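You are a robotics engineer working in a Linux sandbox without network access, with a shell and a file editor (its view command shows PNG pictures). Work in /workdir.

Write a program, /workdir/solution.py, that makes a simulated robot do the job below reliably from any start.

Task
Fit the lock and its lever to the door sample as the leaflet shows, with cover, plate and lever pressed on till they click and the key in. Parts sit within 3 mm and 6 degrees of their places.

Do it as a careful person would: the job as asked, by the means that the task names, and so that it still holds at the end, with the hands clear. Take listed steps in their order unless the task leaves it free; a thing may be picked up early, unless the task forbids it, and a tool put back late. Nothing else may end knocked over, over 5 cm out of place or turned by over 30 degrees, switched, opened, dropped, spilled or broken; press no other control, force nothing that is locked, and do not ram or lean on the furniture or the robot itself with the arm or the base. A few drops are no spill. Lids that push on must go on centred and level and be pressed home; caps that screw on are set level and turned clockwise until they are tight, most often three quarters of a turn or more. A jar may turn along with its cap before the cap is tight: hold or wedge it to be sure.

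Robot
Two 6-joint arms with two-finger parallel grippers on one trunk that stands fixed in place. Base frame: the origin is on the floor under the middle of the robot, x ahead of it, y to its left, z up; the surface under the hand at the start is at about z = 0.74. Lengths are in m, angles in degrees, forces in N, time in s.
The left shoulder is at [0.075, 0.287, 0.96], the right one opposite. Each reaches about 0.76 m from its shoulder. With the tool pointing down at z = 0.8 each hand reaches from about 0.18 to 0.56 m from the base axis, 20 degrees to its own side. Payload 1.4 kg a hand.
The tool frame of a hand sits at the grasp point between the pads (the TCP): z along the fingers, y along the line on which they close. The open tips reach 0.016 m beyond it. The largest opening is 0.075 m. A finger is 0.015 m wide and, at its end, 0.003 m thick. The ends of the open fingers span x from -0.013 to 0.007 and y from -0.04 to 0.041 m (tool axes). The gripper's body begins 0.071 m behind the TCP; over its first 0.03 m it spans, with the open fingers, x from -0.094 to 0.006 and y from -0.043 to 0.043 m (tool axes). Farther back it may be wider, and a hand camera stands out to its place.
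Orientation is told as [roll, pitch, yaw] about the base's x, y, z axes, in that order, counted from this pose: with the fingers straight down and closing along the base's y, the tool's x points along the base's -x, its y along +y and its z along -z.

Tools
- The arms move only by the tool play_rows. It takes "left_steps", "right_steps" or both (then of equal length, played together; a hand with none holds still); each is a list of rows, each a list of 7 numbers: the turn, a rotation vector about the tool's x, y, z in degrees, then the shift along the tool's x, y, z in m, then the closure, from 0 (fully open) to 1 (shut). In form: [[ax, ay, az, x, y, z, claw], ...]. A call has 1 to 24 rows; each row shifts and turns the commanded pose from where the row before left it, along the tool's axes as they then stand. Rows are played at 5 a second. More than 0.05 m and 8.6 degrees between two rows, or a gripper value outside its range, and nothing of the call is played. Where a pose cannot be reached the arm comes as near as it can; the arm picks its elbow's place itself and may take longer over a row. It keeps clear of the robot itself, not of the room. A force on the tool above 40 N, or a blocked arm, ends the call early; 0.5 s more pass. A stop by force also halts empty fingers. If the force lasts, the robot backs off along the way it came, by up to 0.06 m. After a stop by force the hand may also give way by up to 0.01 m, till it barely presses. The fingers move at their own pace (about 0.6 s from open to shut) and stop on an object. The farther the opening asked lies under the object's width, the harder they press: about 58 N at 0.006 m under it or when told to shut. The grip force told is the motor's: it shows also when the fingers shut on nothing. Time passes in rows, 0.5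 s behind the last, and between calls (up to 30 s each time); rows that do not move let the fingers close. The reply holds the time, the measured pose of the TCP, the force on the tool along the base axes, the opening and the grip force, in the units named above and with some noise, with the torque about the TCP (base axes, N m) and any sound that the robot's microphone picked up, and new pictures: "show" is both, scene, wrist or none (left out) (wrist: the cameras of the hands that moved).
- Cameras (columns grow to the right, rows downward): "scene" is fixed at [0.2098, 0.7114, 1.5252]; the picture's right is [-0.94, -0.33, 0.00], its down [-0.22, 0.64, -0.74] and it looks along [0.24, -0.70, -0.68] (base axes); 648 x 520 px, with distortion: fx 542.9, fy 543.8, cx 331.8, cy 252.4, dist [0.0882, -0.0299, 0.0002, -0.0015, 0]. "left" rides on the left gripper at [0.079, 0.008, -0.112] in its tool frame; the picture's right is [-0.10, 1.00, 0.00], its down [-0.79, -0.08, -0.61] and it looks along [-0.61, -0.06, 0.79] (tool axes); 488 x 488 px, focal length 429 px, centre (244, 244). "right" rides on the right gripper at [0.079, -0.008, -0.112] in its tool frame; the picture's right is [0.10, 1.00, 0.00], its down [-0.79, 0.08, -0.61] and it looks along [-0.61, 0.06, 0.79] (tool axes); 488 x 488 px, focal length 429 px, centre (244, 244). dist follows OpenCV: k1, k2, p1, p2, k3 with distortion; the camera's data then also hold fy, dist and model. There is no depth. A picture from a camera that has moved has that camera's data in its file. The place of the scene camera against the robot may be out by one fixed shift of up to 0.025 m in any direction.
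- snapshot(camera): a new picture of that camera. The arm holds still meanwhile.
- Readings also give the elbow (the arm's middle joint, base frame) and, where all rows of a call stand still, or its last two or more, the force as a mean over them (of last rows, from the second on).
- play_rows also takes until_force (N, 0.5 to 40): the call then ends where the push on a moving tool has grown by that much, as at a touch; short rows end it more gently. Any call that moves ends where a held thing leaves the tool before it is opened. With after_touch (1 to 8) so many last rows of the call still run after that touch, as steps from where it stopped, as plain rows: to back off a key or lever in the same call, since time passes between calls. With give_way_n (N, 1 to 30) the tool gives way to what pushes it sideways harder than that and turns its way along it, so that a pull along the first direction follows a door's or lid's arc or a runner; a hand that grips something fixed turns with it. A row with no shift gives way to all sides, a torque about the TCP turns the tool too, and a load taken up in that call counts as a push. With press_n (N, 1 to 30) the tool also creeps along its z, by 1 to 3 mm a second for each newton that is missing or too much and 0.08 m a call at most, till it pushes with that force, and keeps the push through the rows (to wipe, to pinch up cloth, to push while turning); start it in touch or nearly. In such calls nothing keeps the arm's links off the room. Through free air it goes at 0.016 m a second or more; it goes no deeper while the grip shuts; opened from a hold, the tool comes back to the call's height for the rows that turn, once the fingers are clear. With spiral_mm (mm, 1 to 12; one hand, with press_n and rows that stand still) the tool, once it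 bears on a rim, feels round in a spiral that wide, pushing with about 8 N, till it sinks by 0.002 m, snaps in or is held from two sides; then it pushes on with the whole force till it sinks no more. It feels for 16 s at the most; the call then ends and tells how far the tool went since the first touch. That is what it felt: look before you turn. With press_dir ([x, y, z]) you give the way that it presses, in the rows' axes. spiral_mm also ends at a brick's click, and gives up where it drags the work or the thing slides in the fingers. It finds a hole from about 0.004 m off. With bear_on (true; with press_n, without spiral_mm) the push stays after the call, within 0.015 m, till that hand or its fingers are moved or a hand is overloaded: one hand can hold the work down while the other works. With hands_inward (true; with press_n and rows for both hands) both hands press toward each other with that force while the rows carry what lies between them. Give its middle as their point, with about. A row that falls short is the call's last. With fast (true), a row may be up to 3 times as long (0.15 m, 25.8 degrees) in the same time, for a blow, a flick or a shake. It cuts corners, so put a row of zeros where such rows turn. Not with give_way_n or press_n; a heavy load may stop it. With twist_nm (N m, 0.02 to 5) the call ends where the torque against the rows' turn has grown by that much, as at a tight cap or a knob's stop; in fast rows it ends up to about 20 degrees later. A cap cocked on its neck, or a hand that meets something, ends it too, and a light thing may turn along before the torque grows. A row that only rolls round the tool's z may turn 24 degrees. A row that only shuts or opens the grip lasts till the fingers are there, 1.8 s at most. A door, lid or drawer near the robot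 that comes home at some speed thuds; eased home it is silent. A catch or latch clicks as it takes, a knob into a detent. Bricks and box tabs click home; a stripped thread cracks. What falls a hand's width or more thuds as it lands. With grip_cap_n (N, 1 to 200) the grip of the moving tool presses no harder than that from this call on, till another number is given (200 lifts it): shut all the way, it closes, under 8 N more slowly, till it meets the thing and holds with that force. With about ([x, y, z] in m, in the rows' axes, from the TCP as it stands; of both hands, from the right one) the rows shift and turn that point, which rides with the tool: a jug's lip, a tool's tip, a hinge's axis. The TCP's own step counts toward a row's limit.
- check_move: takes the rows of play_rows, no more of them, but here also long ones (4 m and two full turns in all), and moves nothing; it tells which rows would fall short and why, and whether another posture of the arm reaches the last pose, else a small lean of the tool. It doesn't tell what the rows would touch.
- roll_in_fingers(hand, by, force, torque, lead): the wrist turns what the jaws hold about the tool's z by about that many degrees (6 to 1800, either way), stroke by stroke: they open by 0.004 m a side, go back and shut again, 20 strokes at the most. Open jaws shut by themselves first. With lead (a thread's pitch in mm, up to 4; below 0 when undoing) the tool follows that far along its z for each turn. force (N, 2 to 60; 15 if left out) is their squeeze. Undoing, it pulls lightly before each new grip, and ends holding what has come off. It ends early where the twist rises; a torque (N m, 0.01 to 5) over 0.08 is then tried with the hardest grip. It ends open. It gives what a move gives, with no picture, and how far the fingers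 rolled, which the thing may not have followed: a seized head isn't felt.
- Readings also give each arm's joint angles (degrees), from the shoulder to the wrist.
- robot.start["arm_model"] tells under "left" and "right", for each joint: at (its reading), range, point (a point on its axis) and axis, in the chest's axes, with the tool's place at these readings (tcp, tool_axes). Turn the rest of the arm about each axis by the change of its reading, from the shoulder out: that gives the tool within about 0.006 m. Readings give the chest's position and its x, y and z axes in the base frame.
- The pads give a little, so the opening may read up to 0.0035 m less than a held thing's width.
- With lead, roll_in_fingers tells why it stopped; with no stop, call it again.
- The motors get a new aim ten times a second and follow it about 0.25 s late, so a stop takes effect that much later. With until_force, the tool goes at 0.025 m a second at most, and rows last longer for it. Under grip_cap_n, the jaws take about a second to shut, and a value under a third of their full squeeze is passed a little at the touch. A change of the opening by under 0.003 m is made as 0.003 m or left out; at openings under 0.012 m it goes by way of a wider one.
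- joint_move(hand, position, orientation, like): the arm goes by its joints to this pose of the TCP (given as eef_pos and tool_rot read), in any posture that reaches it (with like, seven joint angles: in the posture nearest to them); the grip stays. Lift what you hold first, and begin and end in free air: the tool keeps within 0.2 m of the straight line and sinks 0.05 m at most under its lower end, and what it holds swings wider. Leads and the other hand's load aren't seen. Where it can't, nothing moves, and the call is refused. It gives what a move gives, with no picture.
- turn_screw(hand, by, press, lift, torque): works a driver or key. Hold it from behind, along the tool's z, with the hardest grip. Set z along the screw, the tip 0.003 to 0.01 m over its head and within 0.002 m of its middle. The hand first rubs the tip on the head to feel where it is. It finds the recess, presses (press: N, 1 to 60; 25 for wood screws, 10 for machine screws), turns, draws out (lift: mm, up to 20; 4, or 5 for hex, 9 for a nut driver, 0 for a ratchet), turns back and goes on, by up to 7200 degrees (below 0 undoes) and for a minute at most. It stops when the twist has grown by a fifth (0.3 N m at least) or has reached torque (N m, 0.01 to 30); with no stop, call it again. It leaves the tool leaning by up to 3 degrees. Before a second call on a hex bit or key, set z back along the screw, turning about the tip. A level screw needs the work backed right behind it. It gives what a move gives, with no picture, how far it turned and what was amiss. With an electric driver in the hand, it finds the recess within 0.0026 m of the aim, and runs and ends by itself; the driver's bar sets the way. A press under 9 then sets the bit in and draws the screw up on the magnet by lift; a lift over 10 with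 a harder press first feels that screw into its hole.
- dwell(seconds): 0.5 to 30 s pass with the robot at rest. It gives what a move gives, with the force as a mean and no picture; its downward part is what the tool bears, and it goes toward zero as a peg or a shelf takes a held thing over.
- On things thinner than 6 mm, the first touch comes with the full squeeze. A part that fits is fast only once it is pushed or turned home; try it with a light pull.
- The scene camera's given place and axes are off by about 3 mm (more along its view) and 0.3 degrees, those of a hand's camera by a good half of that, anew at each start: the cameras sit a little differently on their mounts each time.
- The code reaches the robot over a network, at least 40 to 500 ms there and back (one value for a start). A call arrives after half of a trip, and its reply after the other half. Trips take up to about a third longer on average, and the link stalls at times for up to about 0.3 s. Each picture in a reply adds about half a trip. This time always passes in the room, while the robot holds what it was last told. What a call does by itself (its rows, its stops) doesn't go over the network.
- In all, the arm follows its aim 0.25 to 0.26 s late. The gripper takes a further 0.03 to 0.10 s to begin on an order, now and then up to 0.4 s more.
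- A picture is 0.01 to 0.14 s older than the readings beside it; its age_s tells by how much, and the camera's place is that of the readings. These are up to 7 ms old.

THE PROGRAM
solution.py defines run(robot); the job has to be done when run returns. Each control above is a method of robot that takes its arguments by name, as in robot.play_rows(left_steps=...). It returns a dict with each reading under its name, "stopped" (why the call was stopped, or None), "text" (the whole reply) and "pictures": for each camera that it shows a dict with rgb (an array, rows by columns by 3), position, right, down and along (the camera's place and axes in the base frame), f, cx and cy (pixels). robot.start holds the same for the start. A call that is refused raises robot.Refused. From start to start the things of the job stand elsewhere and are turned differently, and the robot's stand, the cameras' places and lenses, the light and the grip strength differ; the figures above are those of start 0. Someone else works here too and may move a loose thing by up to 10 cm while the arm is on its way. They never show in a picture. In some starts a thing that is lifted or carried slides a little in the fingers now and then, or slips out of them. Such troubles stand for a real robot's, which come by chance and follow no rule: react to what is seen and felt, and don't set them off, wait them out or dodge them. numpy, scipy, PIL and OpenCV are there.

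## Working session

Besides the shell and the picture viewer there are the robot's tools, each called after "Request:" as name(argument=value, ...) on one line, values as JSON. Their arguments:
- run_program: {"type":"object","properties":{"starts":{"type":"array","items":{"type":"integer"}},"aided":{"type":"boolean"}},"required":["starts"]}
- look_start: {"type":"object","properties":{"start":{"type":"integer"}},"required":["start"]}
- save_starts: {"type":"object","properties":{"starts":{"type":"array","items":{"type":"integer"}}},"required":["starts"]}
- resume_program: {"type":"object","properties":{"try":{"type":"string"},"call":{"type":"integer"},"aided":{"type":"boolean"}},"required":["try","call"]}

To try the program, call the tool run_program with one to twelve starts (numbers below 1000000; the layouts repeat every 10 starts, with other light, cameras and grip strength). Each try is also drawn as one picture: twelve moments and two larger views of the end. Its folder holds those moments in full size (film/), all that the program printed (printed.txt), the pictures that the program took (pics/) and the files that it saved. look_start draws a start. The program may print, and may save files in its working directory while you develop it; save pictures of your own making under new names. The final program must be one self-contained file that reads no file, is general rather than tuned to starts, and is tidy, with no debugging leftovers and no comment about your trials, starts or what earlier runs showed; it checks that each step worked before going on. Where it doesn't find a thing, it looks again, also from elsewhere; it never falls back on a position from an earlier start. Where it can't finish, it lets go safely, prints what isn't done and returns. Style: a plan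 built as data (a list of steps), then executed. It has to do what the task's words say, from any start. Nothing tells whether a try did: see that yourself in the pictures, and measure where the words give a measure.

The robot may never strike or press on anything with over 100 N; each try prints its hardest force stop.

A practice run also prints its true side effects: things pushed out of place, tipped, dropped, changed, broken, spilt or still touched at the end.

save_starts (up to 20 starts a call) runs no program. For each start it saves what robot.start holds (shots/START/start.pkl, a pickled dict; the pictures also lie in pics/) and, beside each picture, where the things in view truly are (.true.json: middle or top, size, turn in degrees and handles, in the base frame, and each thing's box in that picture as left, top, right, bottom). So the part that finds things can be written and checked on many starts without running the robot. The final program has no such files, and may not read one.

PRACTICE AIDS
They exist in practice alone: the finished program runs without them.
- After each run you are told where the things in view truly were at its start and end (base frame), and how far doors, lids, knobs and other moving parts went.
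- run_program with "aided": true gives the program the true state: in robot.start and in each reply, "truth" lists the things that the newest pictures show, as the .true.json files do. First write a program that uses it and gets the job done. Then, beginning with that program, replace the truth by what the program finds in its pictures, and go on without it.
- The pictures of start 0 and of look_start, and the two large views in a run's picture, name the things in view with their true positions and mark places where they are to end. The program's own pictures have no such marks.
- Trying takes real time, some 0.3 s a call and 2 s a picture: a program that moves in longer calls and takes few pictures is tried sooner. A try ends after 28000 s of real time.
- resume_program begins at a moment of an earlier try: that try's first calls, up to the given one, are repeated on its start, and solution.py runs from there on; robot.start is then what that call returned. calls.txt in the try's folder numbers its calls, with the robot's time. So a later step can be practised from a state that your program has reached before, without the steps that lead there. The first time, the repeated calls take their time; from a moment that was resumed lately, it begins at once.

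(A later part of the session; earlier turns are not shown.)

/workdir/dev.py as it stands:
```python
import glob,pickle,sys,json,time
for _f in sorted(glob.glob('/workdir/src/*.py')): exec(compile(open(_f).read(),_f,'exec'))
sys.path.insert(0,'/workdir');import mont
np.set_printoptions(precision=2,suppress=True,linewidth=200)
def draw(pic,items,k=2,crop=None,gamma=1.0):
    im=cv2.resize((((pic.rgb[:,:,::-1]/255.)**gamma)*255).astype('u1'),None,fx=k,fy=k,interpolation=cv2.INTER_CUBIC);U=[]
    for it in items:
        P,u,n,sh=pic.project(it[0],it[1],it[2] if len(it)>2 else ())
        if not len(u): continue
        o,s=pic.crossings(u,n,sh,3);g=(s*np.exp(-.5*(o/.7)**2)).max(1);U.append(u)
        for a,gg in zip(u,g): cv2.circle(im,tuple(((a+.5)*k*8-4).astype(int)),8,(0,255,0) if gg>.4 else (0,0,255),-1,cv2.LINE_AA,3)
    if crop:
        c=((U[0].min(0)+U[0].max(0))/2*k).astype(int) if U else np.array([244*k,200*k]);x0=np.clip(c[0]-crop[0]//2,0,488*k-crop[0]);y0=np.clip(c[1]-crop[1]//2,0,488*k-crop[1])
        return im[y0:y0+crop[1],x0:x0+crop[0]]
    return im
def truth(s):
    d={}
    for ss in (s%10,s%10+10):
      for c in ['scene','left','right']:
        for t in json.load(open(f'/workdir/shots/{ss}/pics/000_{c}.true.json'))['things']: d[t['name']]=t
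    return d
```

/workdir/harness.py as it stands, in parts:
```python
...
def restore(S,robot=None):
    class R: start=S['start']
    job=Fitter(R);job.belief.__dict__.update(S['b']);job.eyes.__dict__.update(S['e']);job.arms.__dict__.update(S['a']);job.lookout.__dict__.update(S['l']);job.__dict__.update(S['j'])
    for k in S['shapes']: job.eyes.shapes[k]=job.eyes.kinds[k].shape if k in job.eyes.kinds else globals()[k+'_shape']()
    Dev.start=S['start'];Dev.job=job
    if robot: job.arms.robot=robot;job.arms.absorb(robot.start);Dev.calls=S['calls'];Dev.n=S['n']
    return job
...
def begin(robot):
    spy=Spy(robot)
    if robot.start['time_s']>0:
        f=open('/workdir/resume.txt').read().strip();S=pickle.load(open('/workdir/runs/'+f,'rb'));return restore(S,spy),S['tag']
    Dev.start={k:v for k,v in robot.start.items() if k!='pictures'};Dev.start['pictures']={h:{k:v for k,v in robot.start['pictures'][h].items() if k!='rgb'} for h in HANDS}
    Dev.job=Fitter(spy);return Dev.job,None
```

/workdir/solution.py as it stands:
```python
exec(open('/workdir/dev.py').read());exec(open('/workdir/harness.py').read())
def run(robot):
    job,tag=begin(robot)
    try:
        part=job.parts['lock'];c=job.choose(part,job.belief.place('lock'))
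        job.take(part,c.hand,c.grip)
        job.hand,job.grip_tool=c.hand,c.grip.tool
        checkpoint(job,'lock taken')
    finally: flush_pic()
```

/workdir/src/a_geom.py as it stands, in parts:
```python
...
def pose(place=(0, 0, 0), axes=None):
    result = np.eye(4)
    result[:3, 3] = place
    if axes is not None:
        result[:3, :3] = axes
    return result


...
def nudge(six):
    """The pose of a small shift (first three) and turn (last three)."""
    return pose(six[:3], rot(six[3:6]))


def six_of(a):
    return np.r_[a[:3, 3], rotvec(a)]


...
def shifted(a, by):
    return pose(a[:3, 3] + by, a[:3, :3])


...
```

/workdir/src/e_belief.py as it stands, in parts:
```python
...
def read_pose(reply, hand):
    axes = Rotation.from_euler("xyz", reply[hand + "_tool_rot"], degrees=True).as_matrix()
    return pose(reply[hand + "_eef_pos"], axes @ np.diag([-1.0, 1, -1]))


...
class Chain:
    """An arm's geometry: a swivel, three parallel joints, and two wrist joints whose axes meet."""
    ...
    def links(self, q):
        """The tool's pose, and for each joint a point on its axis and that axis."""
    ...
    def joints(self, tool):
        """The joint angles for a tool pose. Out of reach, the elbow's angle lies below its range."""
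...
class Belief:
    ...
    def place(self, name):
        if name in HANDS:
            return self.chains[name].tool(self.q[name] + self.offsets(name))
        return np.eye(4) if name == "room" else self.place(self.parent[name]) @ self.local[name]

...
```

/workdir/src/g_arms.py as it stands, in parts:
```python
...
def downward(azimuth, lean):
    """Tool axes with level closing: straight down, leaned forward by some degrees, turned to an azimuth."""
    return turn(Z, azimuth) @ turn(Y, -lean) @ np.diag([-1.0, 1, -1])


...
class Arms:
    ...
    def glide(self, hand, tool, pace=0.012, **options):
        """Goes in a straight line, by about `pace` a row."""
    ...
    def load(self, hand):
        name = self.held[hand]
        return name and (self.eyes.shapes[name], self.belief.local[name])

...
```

View /workdir/tmp/a.png

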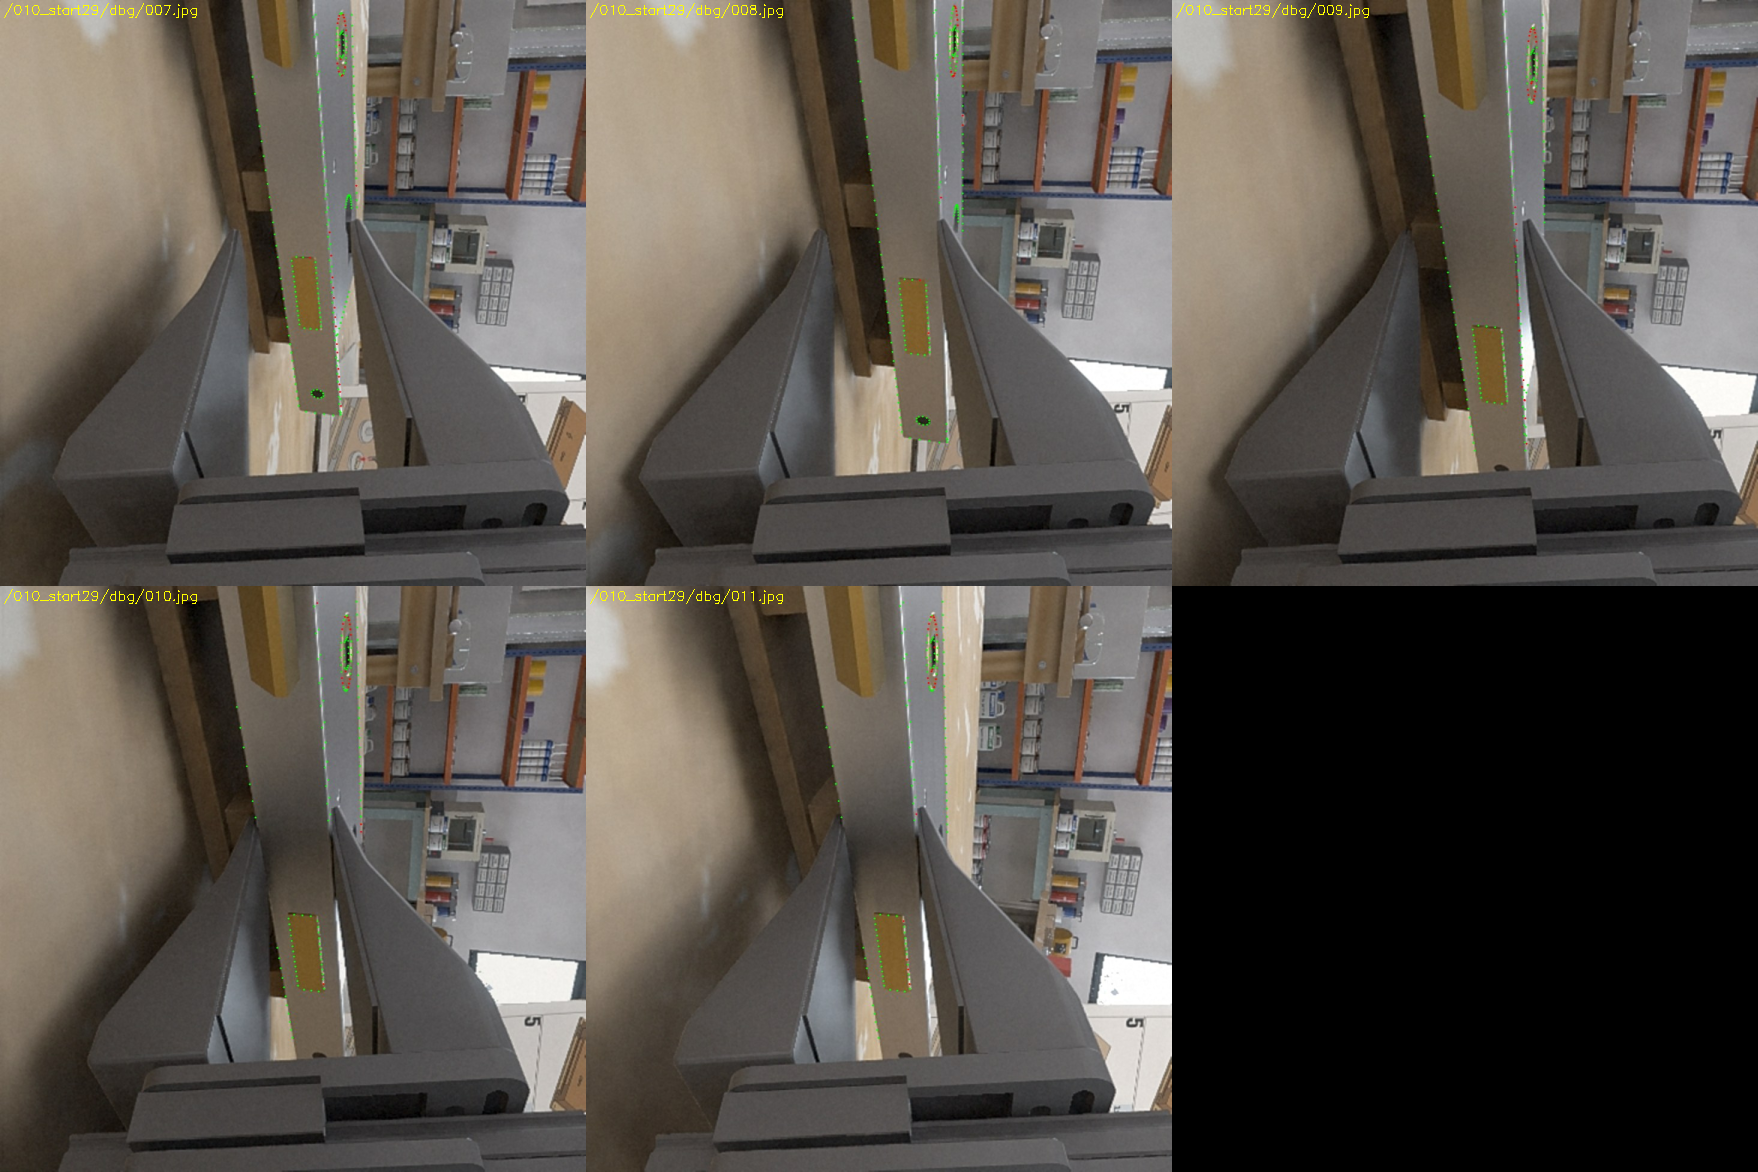

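```bash
cd /workdir && cat > tmp/x.py <<'E'
exec(open('/workdir/dev.py').read());exec(open('/workdir/harness.py').read())
for n in (9,10,11):
    h,d,S=pickle.load(open(f'runs/010_start29/raw/{n:03d}.pkl','rb'));j=restore(S)
    T=j.belief.place('left');L=j.belief.place('lock');print(n,T[:3,3]*1e3,T[:3,2],six_of(L)*np.r_[[1e3]*3,[57.3]*3],j.belief.q['left'])
E
python tmp/x.py; ls runs/010_start29/film
```

```text
9 [584.   275.73 767.59] [ 0.93  0.27 -0.25] [632.41 327.23 769.08   0.01   0.09  16.05] [ 15.9   64.95 113.41 -70.56 121.31 -81.52]
10 [585.91 275.92 771.3 ] [ 0.93  0.27 -0.24] [634.19 327.5  773.52  -0.07  -0.5   16.23] [ 15.87  64.7  113.18 -70.7  121.51 -81.66]
11 [576.1  277.39 780.32] [ 0.91  0.26 -0.31] [622.57 328.26 774.78   0.68   4.96  16.29] [ 15.81  58.75 117.25 -63.79 120.65 -80.34]
00_0s.png
01_6s.png
02_26s.png
03_36s.png
04_43s.png
05_48s.png
06_60s.png
07_67s.png
08_72s.png
09_78s.png
10_84s.png
11_84s.png
```

View /workdir/runs/010_start29/film.png

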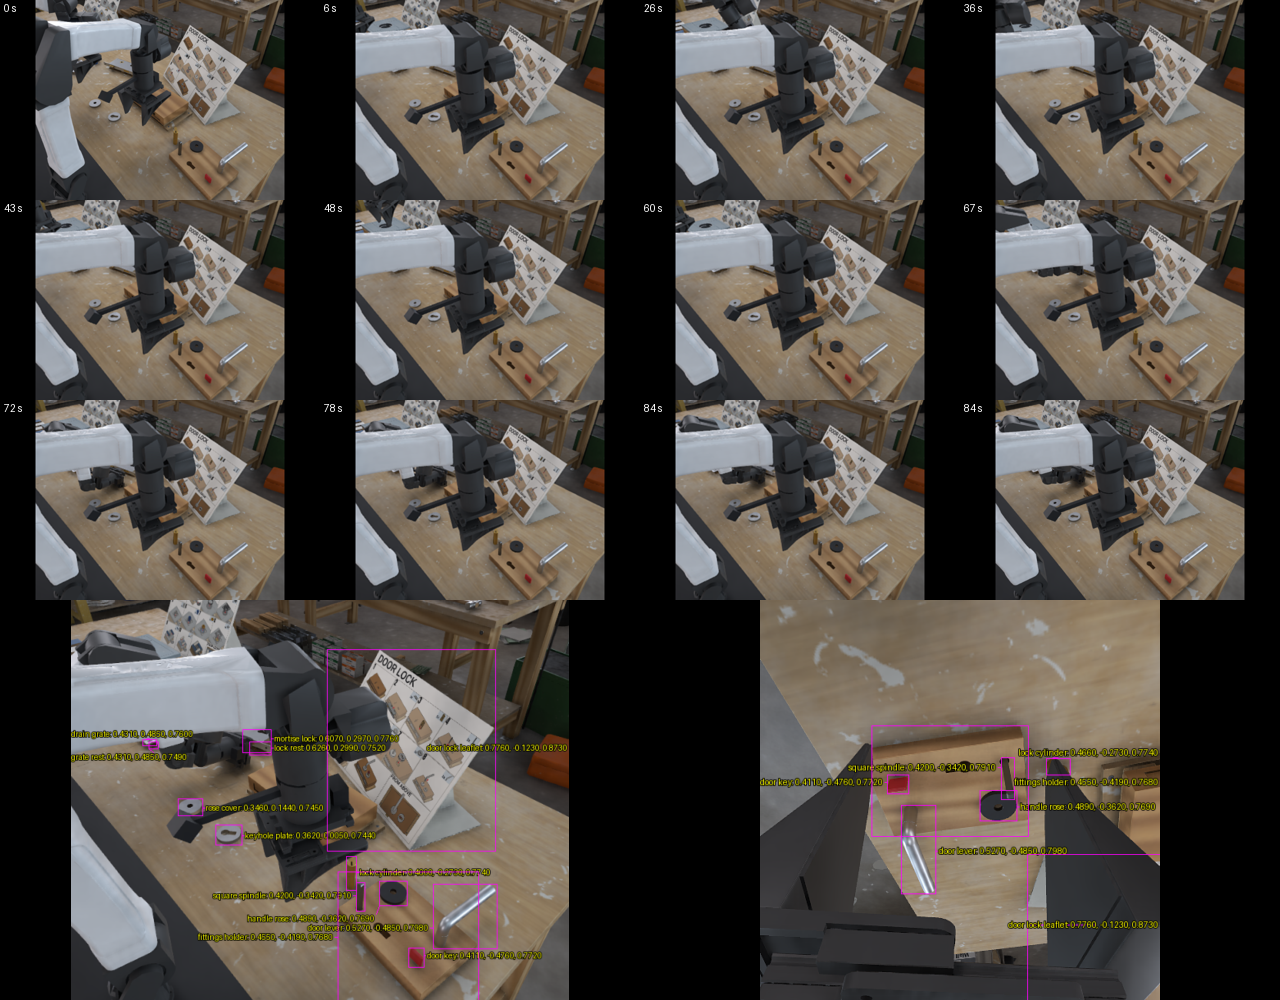

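```bash
cd /workdir && cat tmp/an1.py; ls runs/005_start0 runs/006_start0 runs/008_start0; cat runs/006_start0/solution.py | head -70; cat runs/008_start0/solution.py | head -60
```

```text
src=open('/workdir/tmp/d_door.py').read().split('ids=[')[0];exec(src)
from kin import Arm,rpy
D.update(front=55.1,back=94,yl=109.9,yr=169,th=39.6,r=7.7,pr=3.55,fl=88.5,fr=148.5,fh=10.6,fd=3.2,ml=53.1,mr=113.1)
sh=door(D)
st,log=pickle.load(open('runs/005_start0/log.pkl','rb'))
W=pose((.5275,-.028,.805),rot(np.radians([-1.0,1.3,-1.3])));C0=None
Wt=flat(.532,-.023,.804,0)
for k,r in enumerate(log):
    T=pose(r['left_eef_pos'],rpy(*r['left_tool_rot']));s=''
    if 'pic' in r:
        p=Pic(r['pic']);p.mask=fmask('left')
        if r['left_gripper_width']<.07: p.mask[165:]=0
        if C0 is None: C0=inv(T)@p.T
        M,q=multi(p,sh,inv(p.T)@W,4);W=p.T@M
        a=p.T@inv(C0);b=Wt@inv(M)@inv(C0)
        if k==0: a0,b0=a,b
        s='cam%s true-cam%s %s q%.2f'%((1e3*(a-a0)[:3,3]).round(1),(1e3*(b-b0-a+a0)[:3,3]).round(1),np.degrees(rotvec(b@inv(b0)@a0@inv(a))).round(2),q)
    print('%-7s'%r['tag'],((T[:3,3]-[.53,-.02,.85])*1e3).round(1),r['left_force'],s)
runs/005_start0:
calls.txt
film
film.png
log.pkl
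pics
printed.txt
solution.py

runs/006_start0:
calls.txt
film
film.png
pics
printed.txt
solution.py

runs/008_start0:
calls.txt
film
film.png
log.pkl
pics
printed.txt
solution.py
import sys,pickle,numpy as np,time
sys.path.insert(0,'/workdir')
from kin import *
exec(open('/workdir/src/a_geom.py').read())
np.set_printoptions(precision=2,suppress=True,linewidth=200)
def run(robot):
    st=robot.start;h='left';arm=Arm(st,h);t0=time.time()
    robot.joint_move(hand='right',position=[0.25,-0.42,1.0],orientation=[0,0,-20])
    T0=pose([0.53,-0.02,0.87],rpy(0,-32,-15));q0=arm.ik(T0[:3,3],T0[:3,:3])[0]
    S={'c':T0}
    def show(tag,r):
        T=pose(r[h+'_eef_pos'],rpy(*r[h+'_tool_rot']));q=np.array(r[h+'_joint angles'])[[0,1,3,4,5,6]]
        qc=arm.ik(S['c'][:3,3],S['c'][:3,:3],q0)[0]
        print('%-6s'%tag,r['time_s'],'err',((T-S['c'])[:3,3]*1e3).round(1),'q-qc',q-qc,'q',q-q0)
    def go(tag,Ts):
        rows=[]
        for T in Ts:
            d=inv(S['c'])@T;rows.append([*np.degrees(rotvec(d)),*d[:3,3],0]);S['c']=T
        r=robot.play_rows(left_steps=np.array(rows).tolist());show(tag,r)
    show('jm',robot.joint_move(hand=h,position=[0.53,-0.02,0.87],orientation=[0,-32,-15]))
    for i in range(6): go('zero24',[T0]*24)
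    for i in range(6): go('zero1',[T0])
    F=lambda dq: pose(*arm.fk(q0+dq))@inv(pose(*arm.fk(q0)))@T0
    for s in (1,-1,1,-1):
        go('out',[F(s*np.ones(6)*k) for k in (1,2)]);go('in',[F(s*np.ones(6)*k) for k in (1,0)]);go('zero1',[T0])
    for s in (1,-1,1,-1):
        go('out',[F(s*np.ones(6)*k) for k in (1,2)]);go('inslow',[F(s*np.ones(6)*k) for k in np.linspace(2,0,11)[1:]])
    for s in (1,-1,1,-1,1,-1):
        go('out',[F(s*np.ones(6)*k) for k in (1,2)]);go('dith',[F(s*np.ones(6)*(-1)**k*1.0*(1-k/12)) for k in range(13)])
    print(time.time()-t0)
exec(open('/workdir/dev.py').read())
def run(robot):
    E=Eyes(robot.start);A=Arms(robot,E);B=E.belief;log=[]
    for h in HANDS: A.park(h)
    for h in HANDS:
        for k,v in enumerate([(0.33,-35,0.33,20),(0.42,-33,0.26,24)]):
            A.travel(h,A.polar(h,*v));p=A.picture(h)
            if k==0:
                print(E.see_fingers(p));f=E.candidates(p,'door',(0.4,0.72,-0.2,0.2))[0];print(f)
                if 'door' in E.shapes: B.learn(p.camera,'door',f.place,f.information,f.pull)
                else: E.settle(p,'door',f)
            else: print(E.see(p,'door'))
        A.park(h)
    A.travel('right',pose((0.24,-0.25,1.02),turn(Z,65)@downward(0,25)))
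    def shot():
        print(A.miss('left',G),robot.snapshot(camera='right').keys())
        p=A.picture('right');log.append((p.rgb,p.focal,B.between('right camera','left')[0],E.opening['left'],A.true_joints('left'),B.place('right camera')))
    for op,roll in ((0.075,0),(0.075,-80),(0.034,-80),(0.034,0),(0.034,100)):
        A.claw['left']=1-op/.075
        G=pose((0.36,0.08,0.87),downward(-25+roll,0));G=shifted(G,G[:3,:3]@(0.044,0,0));A.travel('left',G);shot()
    r=robot.joint_move(hand='left',position=A.reply['left_eef_pos'],orientation=A.reply['left_tool_rot']);print(A.reply['time_s'],r['text'])
    pickle.dump(log,open('log.pkl','wb'))
```

```bash
cd /workdir && cat > solution.py <<'E'
exec(open('/workdir/dev.py').read());exec(open('/workdir/harness.py').read())
def run(robot):
    job,tag=begin(robot);A=job.arms;B=job.belief;L=[]
    A.glide('left',shifted(B.place('left'),(-0.02,0,0.09)))
    C={}
    def jm(h,T):
        e=Rotation.from_matrix(T[:3,:3]@np.diag([-1.,1,-1])).as_euler('xyz',degrees=True).round(2);p=T[:3,3].round(4)
        r=robot.joint_move(hand=h,position=p.tolist(),orientation=e.tolist());C[h]=read_pose({h+'_eef_pos':p,h+'_tool_rot':e},h);return r
    def rec(tag,r): L.append((tag,dict(C),{k:v for k,v in r.items() if k!='pictures'}))
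    jm('left',shifted(A.read['left'],(0,0,0.03)));rec('jm',jm('right',pose((0.53,-0.1,0.9),downward(20,32))))
    for i in range(10): rec('dwell',robot.dwell(seconds=1.0))
    rs=np.random.default_rng(0);C0=dict(C)
    for i in range(50):
        size=[1,0.1,0.1,0.3,0.1][i%5];rows={}
        for h in HANDS:
            d=rs.normal(size=6)*np.r_[[.012]*3,[.02]*3]*size
            T=C0[h]@nudge(d) if size==1 else C[h]@nudge(d)
            n=4 if size==1 else 1;s=six_of(inv(C[h])@T)/n
            rows[h+'_steps']=[[*np.degrees(s[3:]),*s[:3],A.claw[h]]]*n+[[0,0,0,0,0,0,A.claw[h]]]*(i%2)
            for k in range(n): C[h]=C[h]@nudge(s)
        rec('step%g'%size,robot.play_rows(**{k:np.array(v).tolist() for k,v in rows.items()}))
        for k in range(4 if i%10==0 else 1): rec('dwell',robot.dwell(seconds=0.5))
    pickle.dump(L,open('log.pkl','wb'))
E
echo 010_start29/ck_33.pkl > resume.txt
```

```text
(no output)
```

Request:
resume_program(try="010_start29", call=33)

```text
start 29: the program ran to its end; ended at 244 s after 128 calls; force stops 0; side effects: dl lock is still touched; picture: runs/011_start29/film.png
truly, at the start (base frame, m): mortise lock middle [0.617, 0.296, 0.771], turned -73.0 degrees; lock cylinder middle [0.466, -0.273, 0.774], turned 47.0 degrees; square spindle middle [0.42, -0.342, 0.791], turned -94.0 degrees; handle rose middle [0.489, -0.362, 0.769], turned -94.0 degrees; door key middle [0.411, -0.476, 0.772], turned -94.0 degrees; rose cover middle [0.346, 0.144, 0.745], turned -120.0 degrees; keyhole plate middle [0.362, 0.005, 0.744], turned -51.0 degrees; door lever middle [0.527, -0.485, 0.798], turned -94.0 degrees; fittings holder middle [0.455, -0.419, 0.768], turned -94.0 degrees
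truly, at the end (base frame, m): mortise lock middle [0.576, 0.298, 0.836], turned -75.0 degrees; lock cylinder middle [0.466, -0.273, 0.774], turned 47.0 degrees; square spindle middle [0.42, -0.342, 0.791], turned -94.0 degrees; handle rose middle [0.489, -0.362, 0.769], turned -94.0 degrees; door key middle [0.411, -0.476, 0.772], turned -94.0 degrees; rose cover middle [0.346, 0.144, 0.745], turned -120.0 degrees; keyhole plate middle [0.362, 0.005, 0.744], turned -51.0 degrees; door lever middle [0.527, -0.485, 0.798], turned -94.0 degrees; lock rest middle [0.626, 0.299, 0.752], turned -73.0 degrees; dip tube middle [0.535, 0.482, 0.761], turned -90.0 degrees; door lock leaflet middle [0.776, -0.123, 0.873], turned -107.0 degrees; drain grate middle [0.431, 0.485, 0.76], turned -90.0 degrees; grate rest middle [0.431, 0.485, 0.749], turned -90.0 degrees; trap cup middle [0.542, 0.565, 0.772], turned -90.0 degrees; fittings holder middle [0.455, -0.419, 0.768], turned -94.0 degrees; drain frame middle [0.435, 0.615, 0.76], turned -90.0 degrees
```

```bash
cd /workdir && cat > tmp/id1.py <<'E'
exec(open('/workdir/dev.py').read())
st=pickle.load(open('runs/010_start29/ck_33.pkl','rb'))['start'];L=pickle.load(open('runs/011_start29/log.pkl','rb'))
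import matplotlib;matplotlib.use('Agg');import matplotlib.pyplot as P
fig,ax=P.subplots(6,4,figsize=(18,12))
for c,h in enumerate(HANDS):
    ch=Chain(st,h);t=np.array([r['time_s'] for _,_,r in L]);q=np.array([ch.joints(read_pose(r,h)) for _,_,r in L]);qc=np.array([ch.joints(C[h]) for _,C,r in L])
    tau=[]
    for (_,_,r),qq in zip(L,q):
        T,p,l=ch.links(qq);J=np.c_[np.cross(l,T[:3,3]-p),l];tau.append(-J@np.r_[r[h+'_force'],r[h+'_moment']])
    tau=np.array(tau)
    for j in range(6):
        ax[j,2*c].plot(t,qc[:,j]-qc[0,j],'.-',t,q[:,j]-qc[0,j],'.-');ax[j,2*c+1].plot(qc[:,j]-q[:,j],tau[:,j],'.-',lw=.3);ax[j,2*c+1].grid()
    if c: print(L[5][2]['text'])
P.tight_layout();P.savefig('tmp/a.png',dpi=95)
E
python tmp/id1.py
```

```text
Traceback (most recent call last):
  File "/workdir/tmp/id1.py", line 3, in <module>
    import matplotlib;matplotlib.use('Agg');import matplotlib.pyplot as P
    ^^^^^^^^^^^^^^^^^
ModuleNotFoundError: No module named 'matplotlib'
```

View /workdir/tmp/a.png

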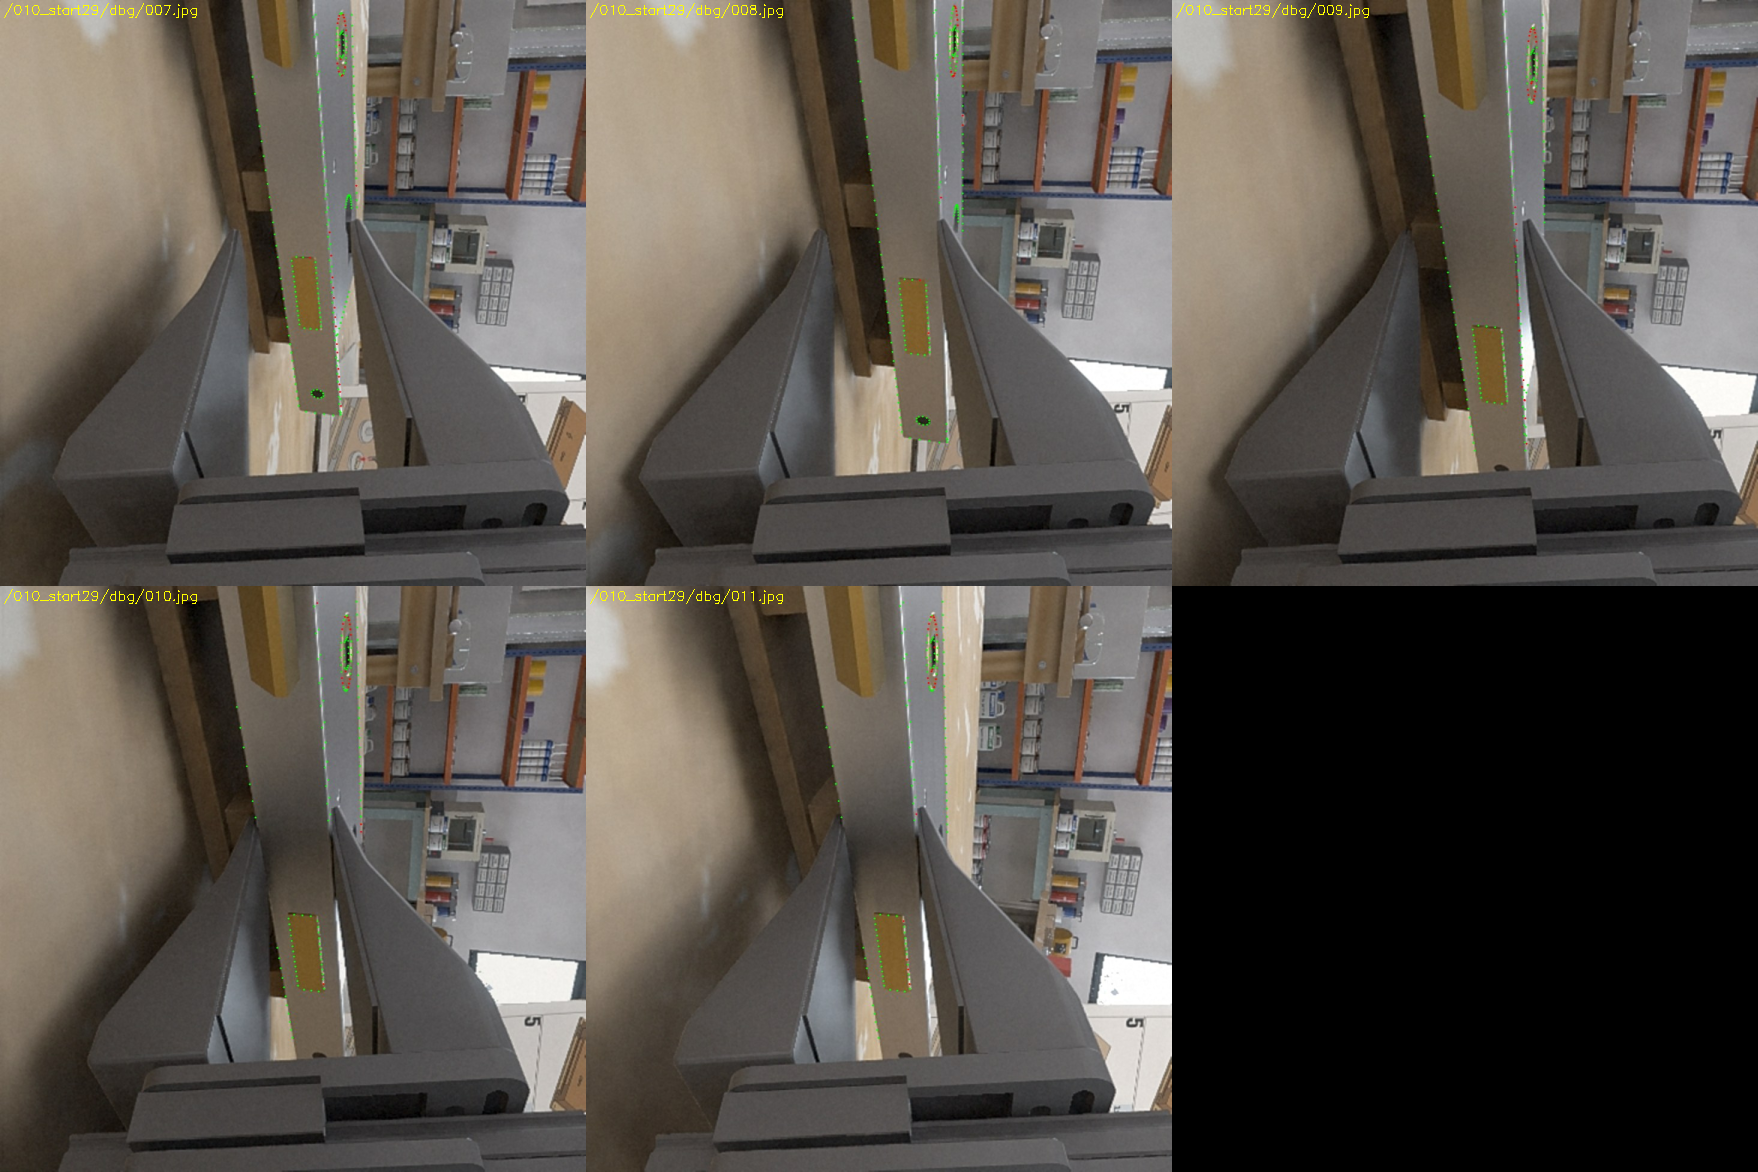

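```bash
cd /workdir && cat > plot.py <<'E'
import numpy as np,cv2
def panel(series,w=420,h=190,title='',line=True):
    im=np.full((h,w,3),255,'u1');xs=np.concatenate([s[0] for s in series]);ys=np.concatenate([s[1] for s in series])
    x0,x1,y0,y1=xs.min(),xs.max()+1e-9,ys.min(),ys.max()+1e-9
    f=lambda x,y:np.c_[40+(x-x0)/(x1-x0)*(w-46),h-16-(y-y0)/(y1-y0)*(h-24)].astype(np.int32)
    if y0<0<y1: cv2.polylines(im,[f(np.array([x0,x1]),np.zeros(2))],False,(200,200,200))
    if x0<0<x1: cv2.polylines(im,[f(np.zeros(2),np.array([y0,y1]))],False,(200,200,200))
    for (x,y),c in zip(series,[(200,80,0),(0,0,220),(0,150,0),(150,0,150)]):
        p=f(np.asarray(x),np.asarray(y))
        if line: cv2.polylines(im,[p],False,c,1,cv2.LINE_AA)
        for a in p: cv2.circle(im,tuple(a),1,c,-1)
    for s,p in (('%.2f'%y1,(0,12)),('%.2f'%y0,(0,h-16)),('%.2f'%x0,(40,h-3)),('%.2f'%x1,(w-50,h-3)),(title,(w//2-30,h-3))): cv2.putText(im,s,p,0,.38,(0,0,0),1,cv2.LINE_AA)
    return im
def save(rows,out): cv2.imwrite(out,np.vstack([np.hstack(r) for r in rows]))
E
cat > tmp/id1.py <<'E'
exec(open('/workdir/dev.py').read());import plot
st=pickle.load(open('runs/010_start29/ck_33.pkl','rb'))['start'];L=pickle.load(open('runs/011_start29/log.pkl','rb'))
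rows=[[] for j in range(6)]
for c,h in enumerate(HANDS):
    ch=Chain(st,h);t=np.array([r['time_s'] for _,_,r in L]);q=np.array([ch.joints(read_pose(r,h)) for _,_,r in L]);qc=np.array([ch.joints(C[h]) for _,C,r in L])
    tau=[]
    for (_,_,r),qq in zip(L,q):
        T,p,l=ch.links(qq);J=np.c_[np.cross(l,T[:3,3]-p),l];tau.append(-J@np.r_[r[h+'_force'],r[h+'_moment']])
    tau=np.array(tau)
    for j in range(6):
        rows[j]+=[plot.panel([(t,qc[:,j]-qc[0,j]),(t,q[:,j]-qc[0,j])],520,170,h+str(j+1)),plot.panel([(qc[:,j]-q[:,j],tau[:,j])],240,170,line=False)]
    if c: print(L[5][2]['text'])
plot.save(rows,'tmp/p.png')
E
python tmp/id1.py
```

```text
time_s: 97.8
left_eef_pos: [0.5325, 0.2809, 0.8468]
left_tool_rot: [60.9, 5.7, -76.8]
left_force: [1.3, 0.2, -4.6]
left_mean force: [0.89, -0.41, -5.17]
left_moment: [-0.08, 0.18, 0.0]
left_gripper_width: 0.0195
left_gripper_force: 58.3
left_joint angles: [16.7, 33.6, 0.0, 129.1, -39.3, 118.6, -79.0]
left_elbow: [0.219, 0.2519, 1.1801]
right_eef_pos: [0.5281, -0.0986, 0.8992]
right_tool_rot: [0.3, -31.9, 20.0]
right_force: [-1.4, -0.8, -0.8]
right_mean force: [-1.2, -0.38, -0.42]
right_moment: [0.01, -0.02, -0.02]
right_gripper_width: 0.0749
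right_gripper_force: 0.0
right_joint angles: [23.5, 35.3, 0.0, 79.8, 33.1, 91.6, 3.0]
right_elbow: [0.2182, -0.2309, 1.1759]
chest position: [0.0003, 0.0, 0.96]
chest axes: [[1.0, 0.0, -0.0001], [0.0, 1.0, 0.0], [0.0001, 0.0, 1.0]]
```

View /workdir/tmp/p.png

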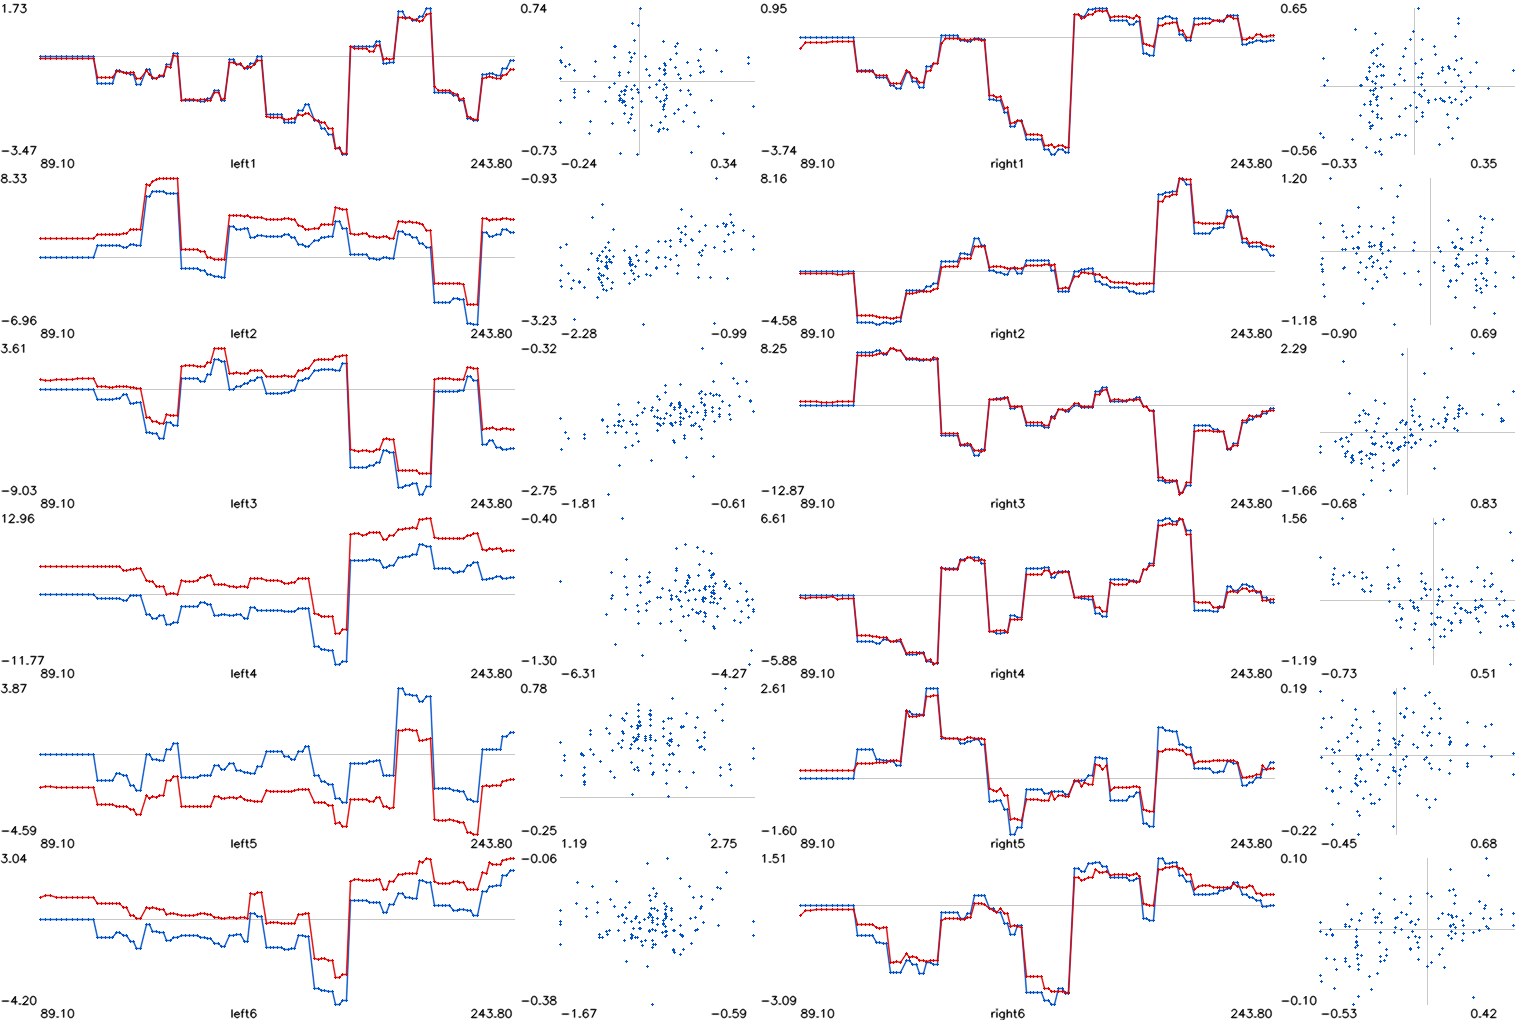

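```bash
cd /workdir && cat > tmp/id2.py <<'E'
exec(open('/workdir/dev.py').read());import plot
st=pickle.load(open('runs/010_start29/ck_33.pkl','rb'))['start'];L=pickle.load(open('runs/011_start29/log.pkl','rb'))
rows=[[] for j in range(6)]
tags=np.array([l[0] for l in L]);I=np.array([i for i,t in enumerate(tags) if t.startswith('step')])
for c,h in enumerate(HANDS):
    ch=Chain(st,h);t=np.array([r['time_s'] for _,_,r in L]);q=np.array([ch.joints(read_pose(r,h)) for _,_,r in L]);qc=np.array([ch.joints(C[h]) for _,C,r in L])
    d=q[I+1]-q[I];print(h,'after-call drift no pad',d[0::2].std(0),'pad',d[1::2].std(0))
    P=np.array([r[h+'_eef_pos'] for _,_,r in L])*1e3;print('  mm',np.abs(P[I+1]-P[I]).max(1))
    S=I[tags[I]!='step1']
    for j in range(6):
        off=np.median((qc-q)[:,j])
        rows[j]+=[plot.panel([((qc[S,j]-q[S-1,j]-off),q[S+1,j]-q[S-1,j])],380,170,h+str(j+1)+' move vs demand',False),plot.panel([((qc[S,j]-qc[S-1,j]),q[S+1,j]-q[S-1,j])],380,170,'move vs step',False)]
plot.save(rows,'tmp/p.png')
E
python tmp/id2.py
```

```text
left after-call drift no pad [0.05 0.05 0.03 0.18 0.04 0.04] pad [0.04 0.03 0.02 0.07 0.04 0.02]
  mm [0.1 0.  0.1 0.  0.  1.  0.9 0.  0.3 0.4 0.2 0.1 0.1 0.  0.1 0.  0.1 0.5 1.2 0.  0.1 0.1 0.1 0.2 0.2 0.3 0.1 0.  0.2 0.  0.5 0.  0.  0.1 0.2 0.  0.3 0.1 0.5 0.3 1.2 0.3 0.1 0.3 0.  0.1 0.5 0.  0.1
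 0. ]
right after-call drift no pad [0.04 0.04 0.07 0.08 0.06 0.04] pad [0.02 0.03 0.06 0.05 0.05 0.03]
  mm [0.2 0.4 0.  0.  0.1 0.1 0.1 0.  0.1 0.1 1.5 0.  0.1 0.  0.3 0.5 0.1 0.2 0.1 0.1 0.1 0.1 0.3 0.1 0.2 0.  0.  0.  0.6 0.1 0.1 0.4 0.5 0.1 0.1 0.  0.3 0.1 0.2 0.  0.3 0.  0.1 0.1 0.2 0.1 0.3 0.  0.4
 0. ]
```

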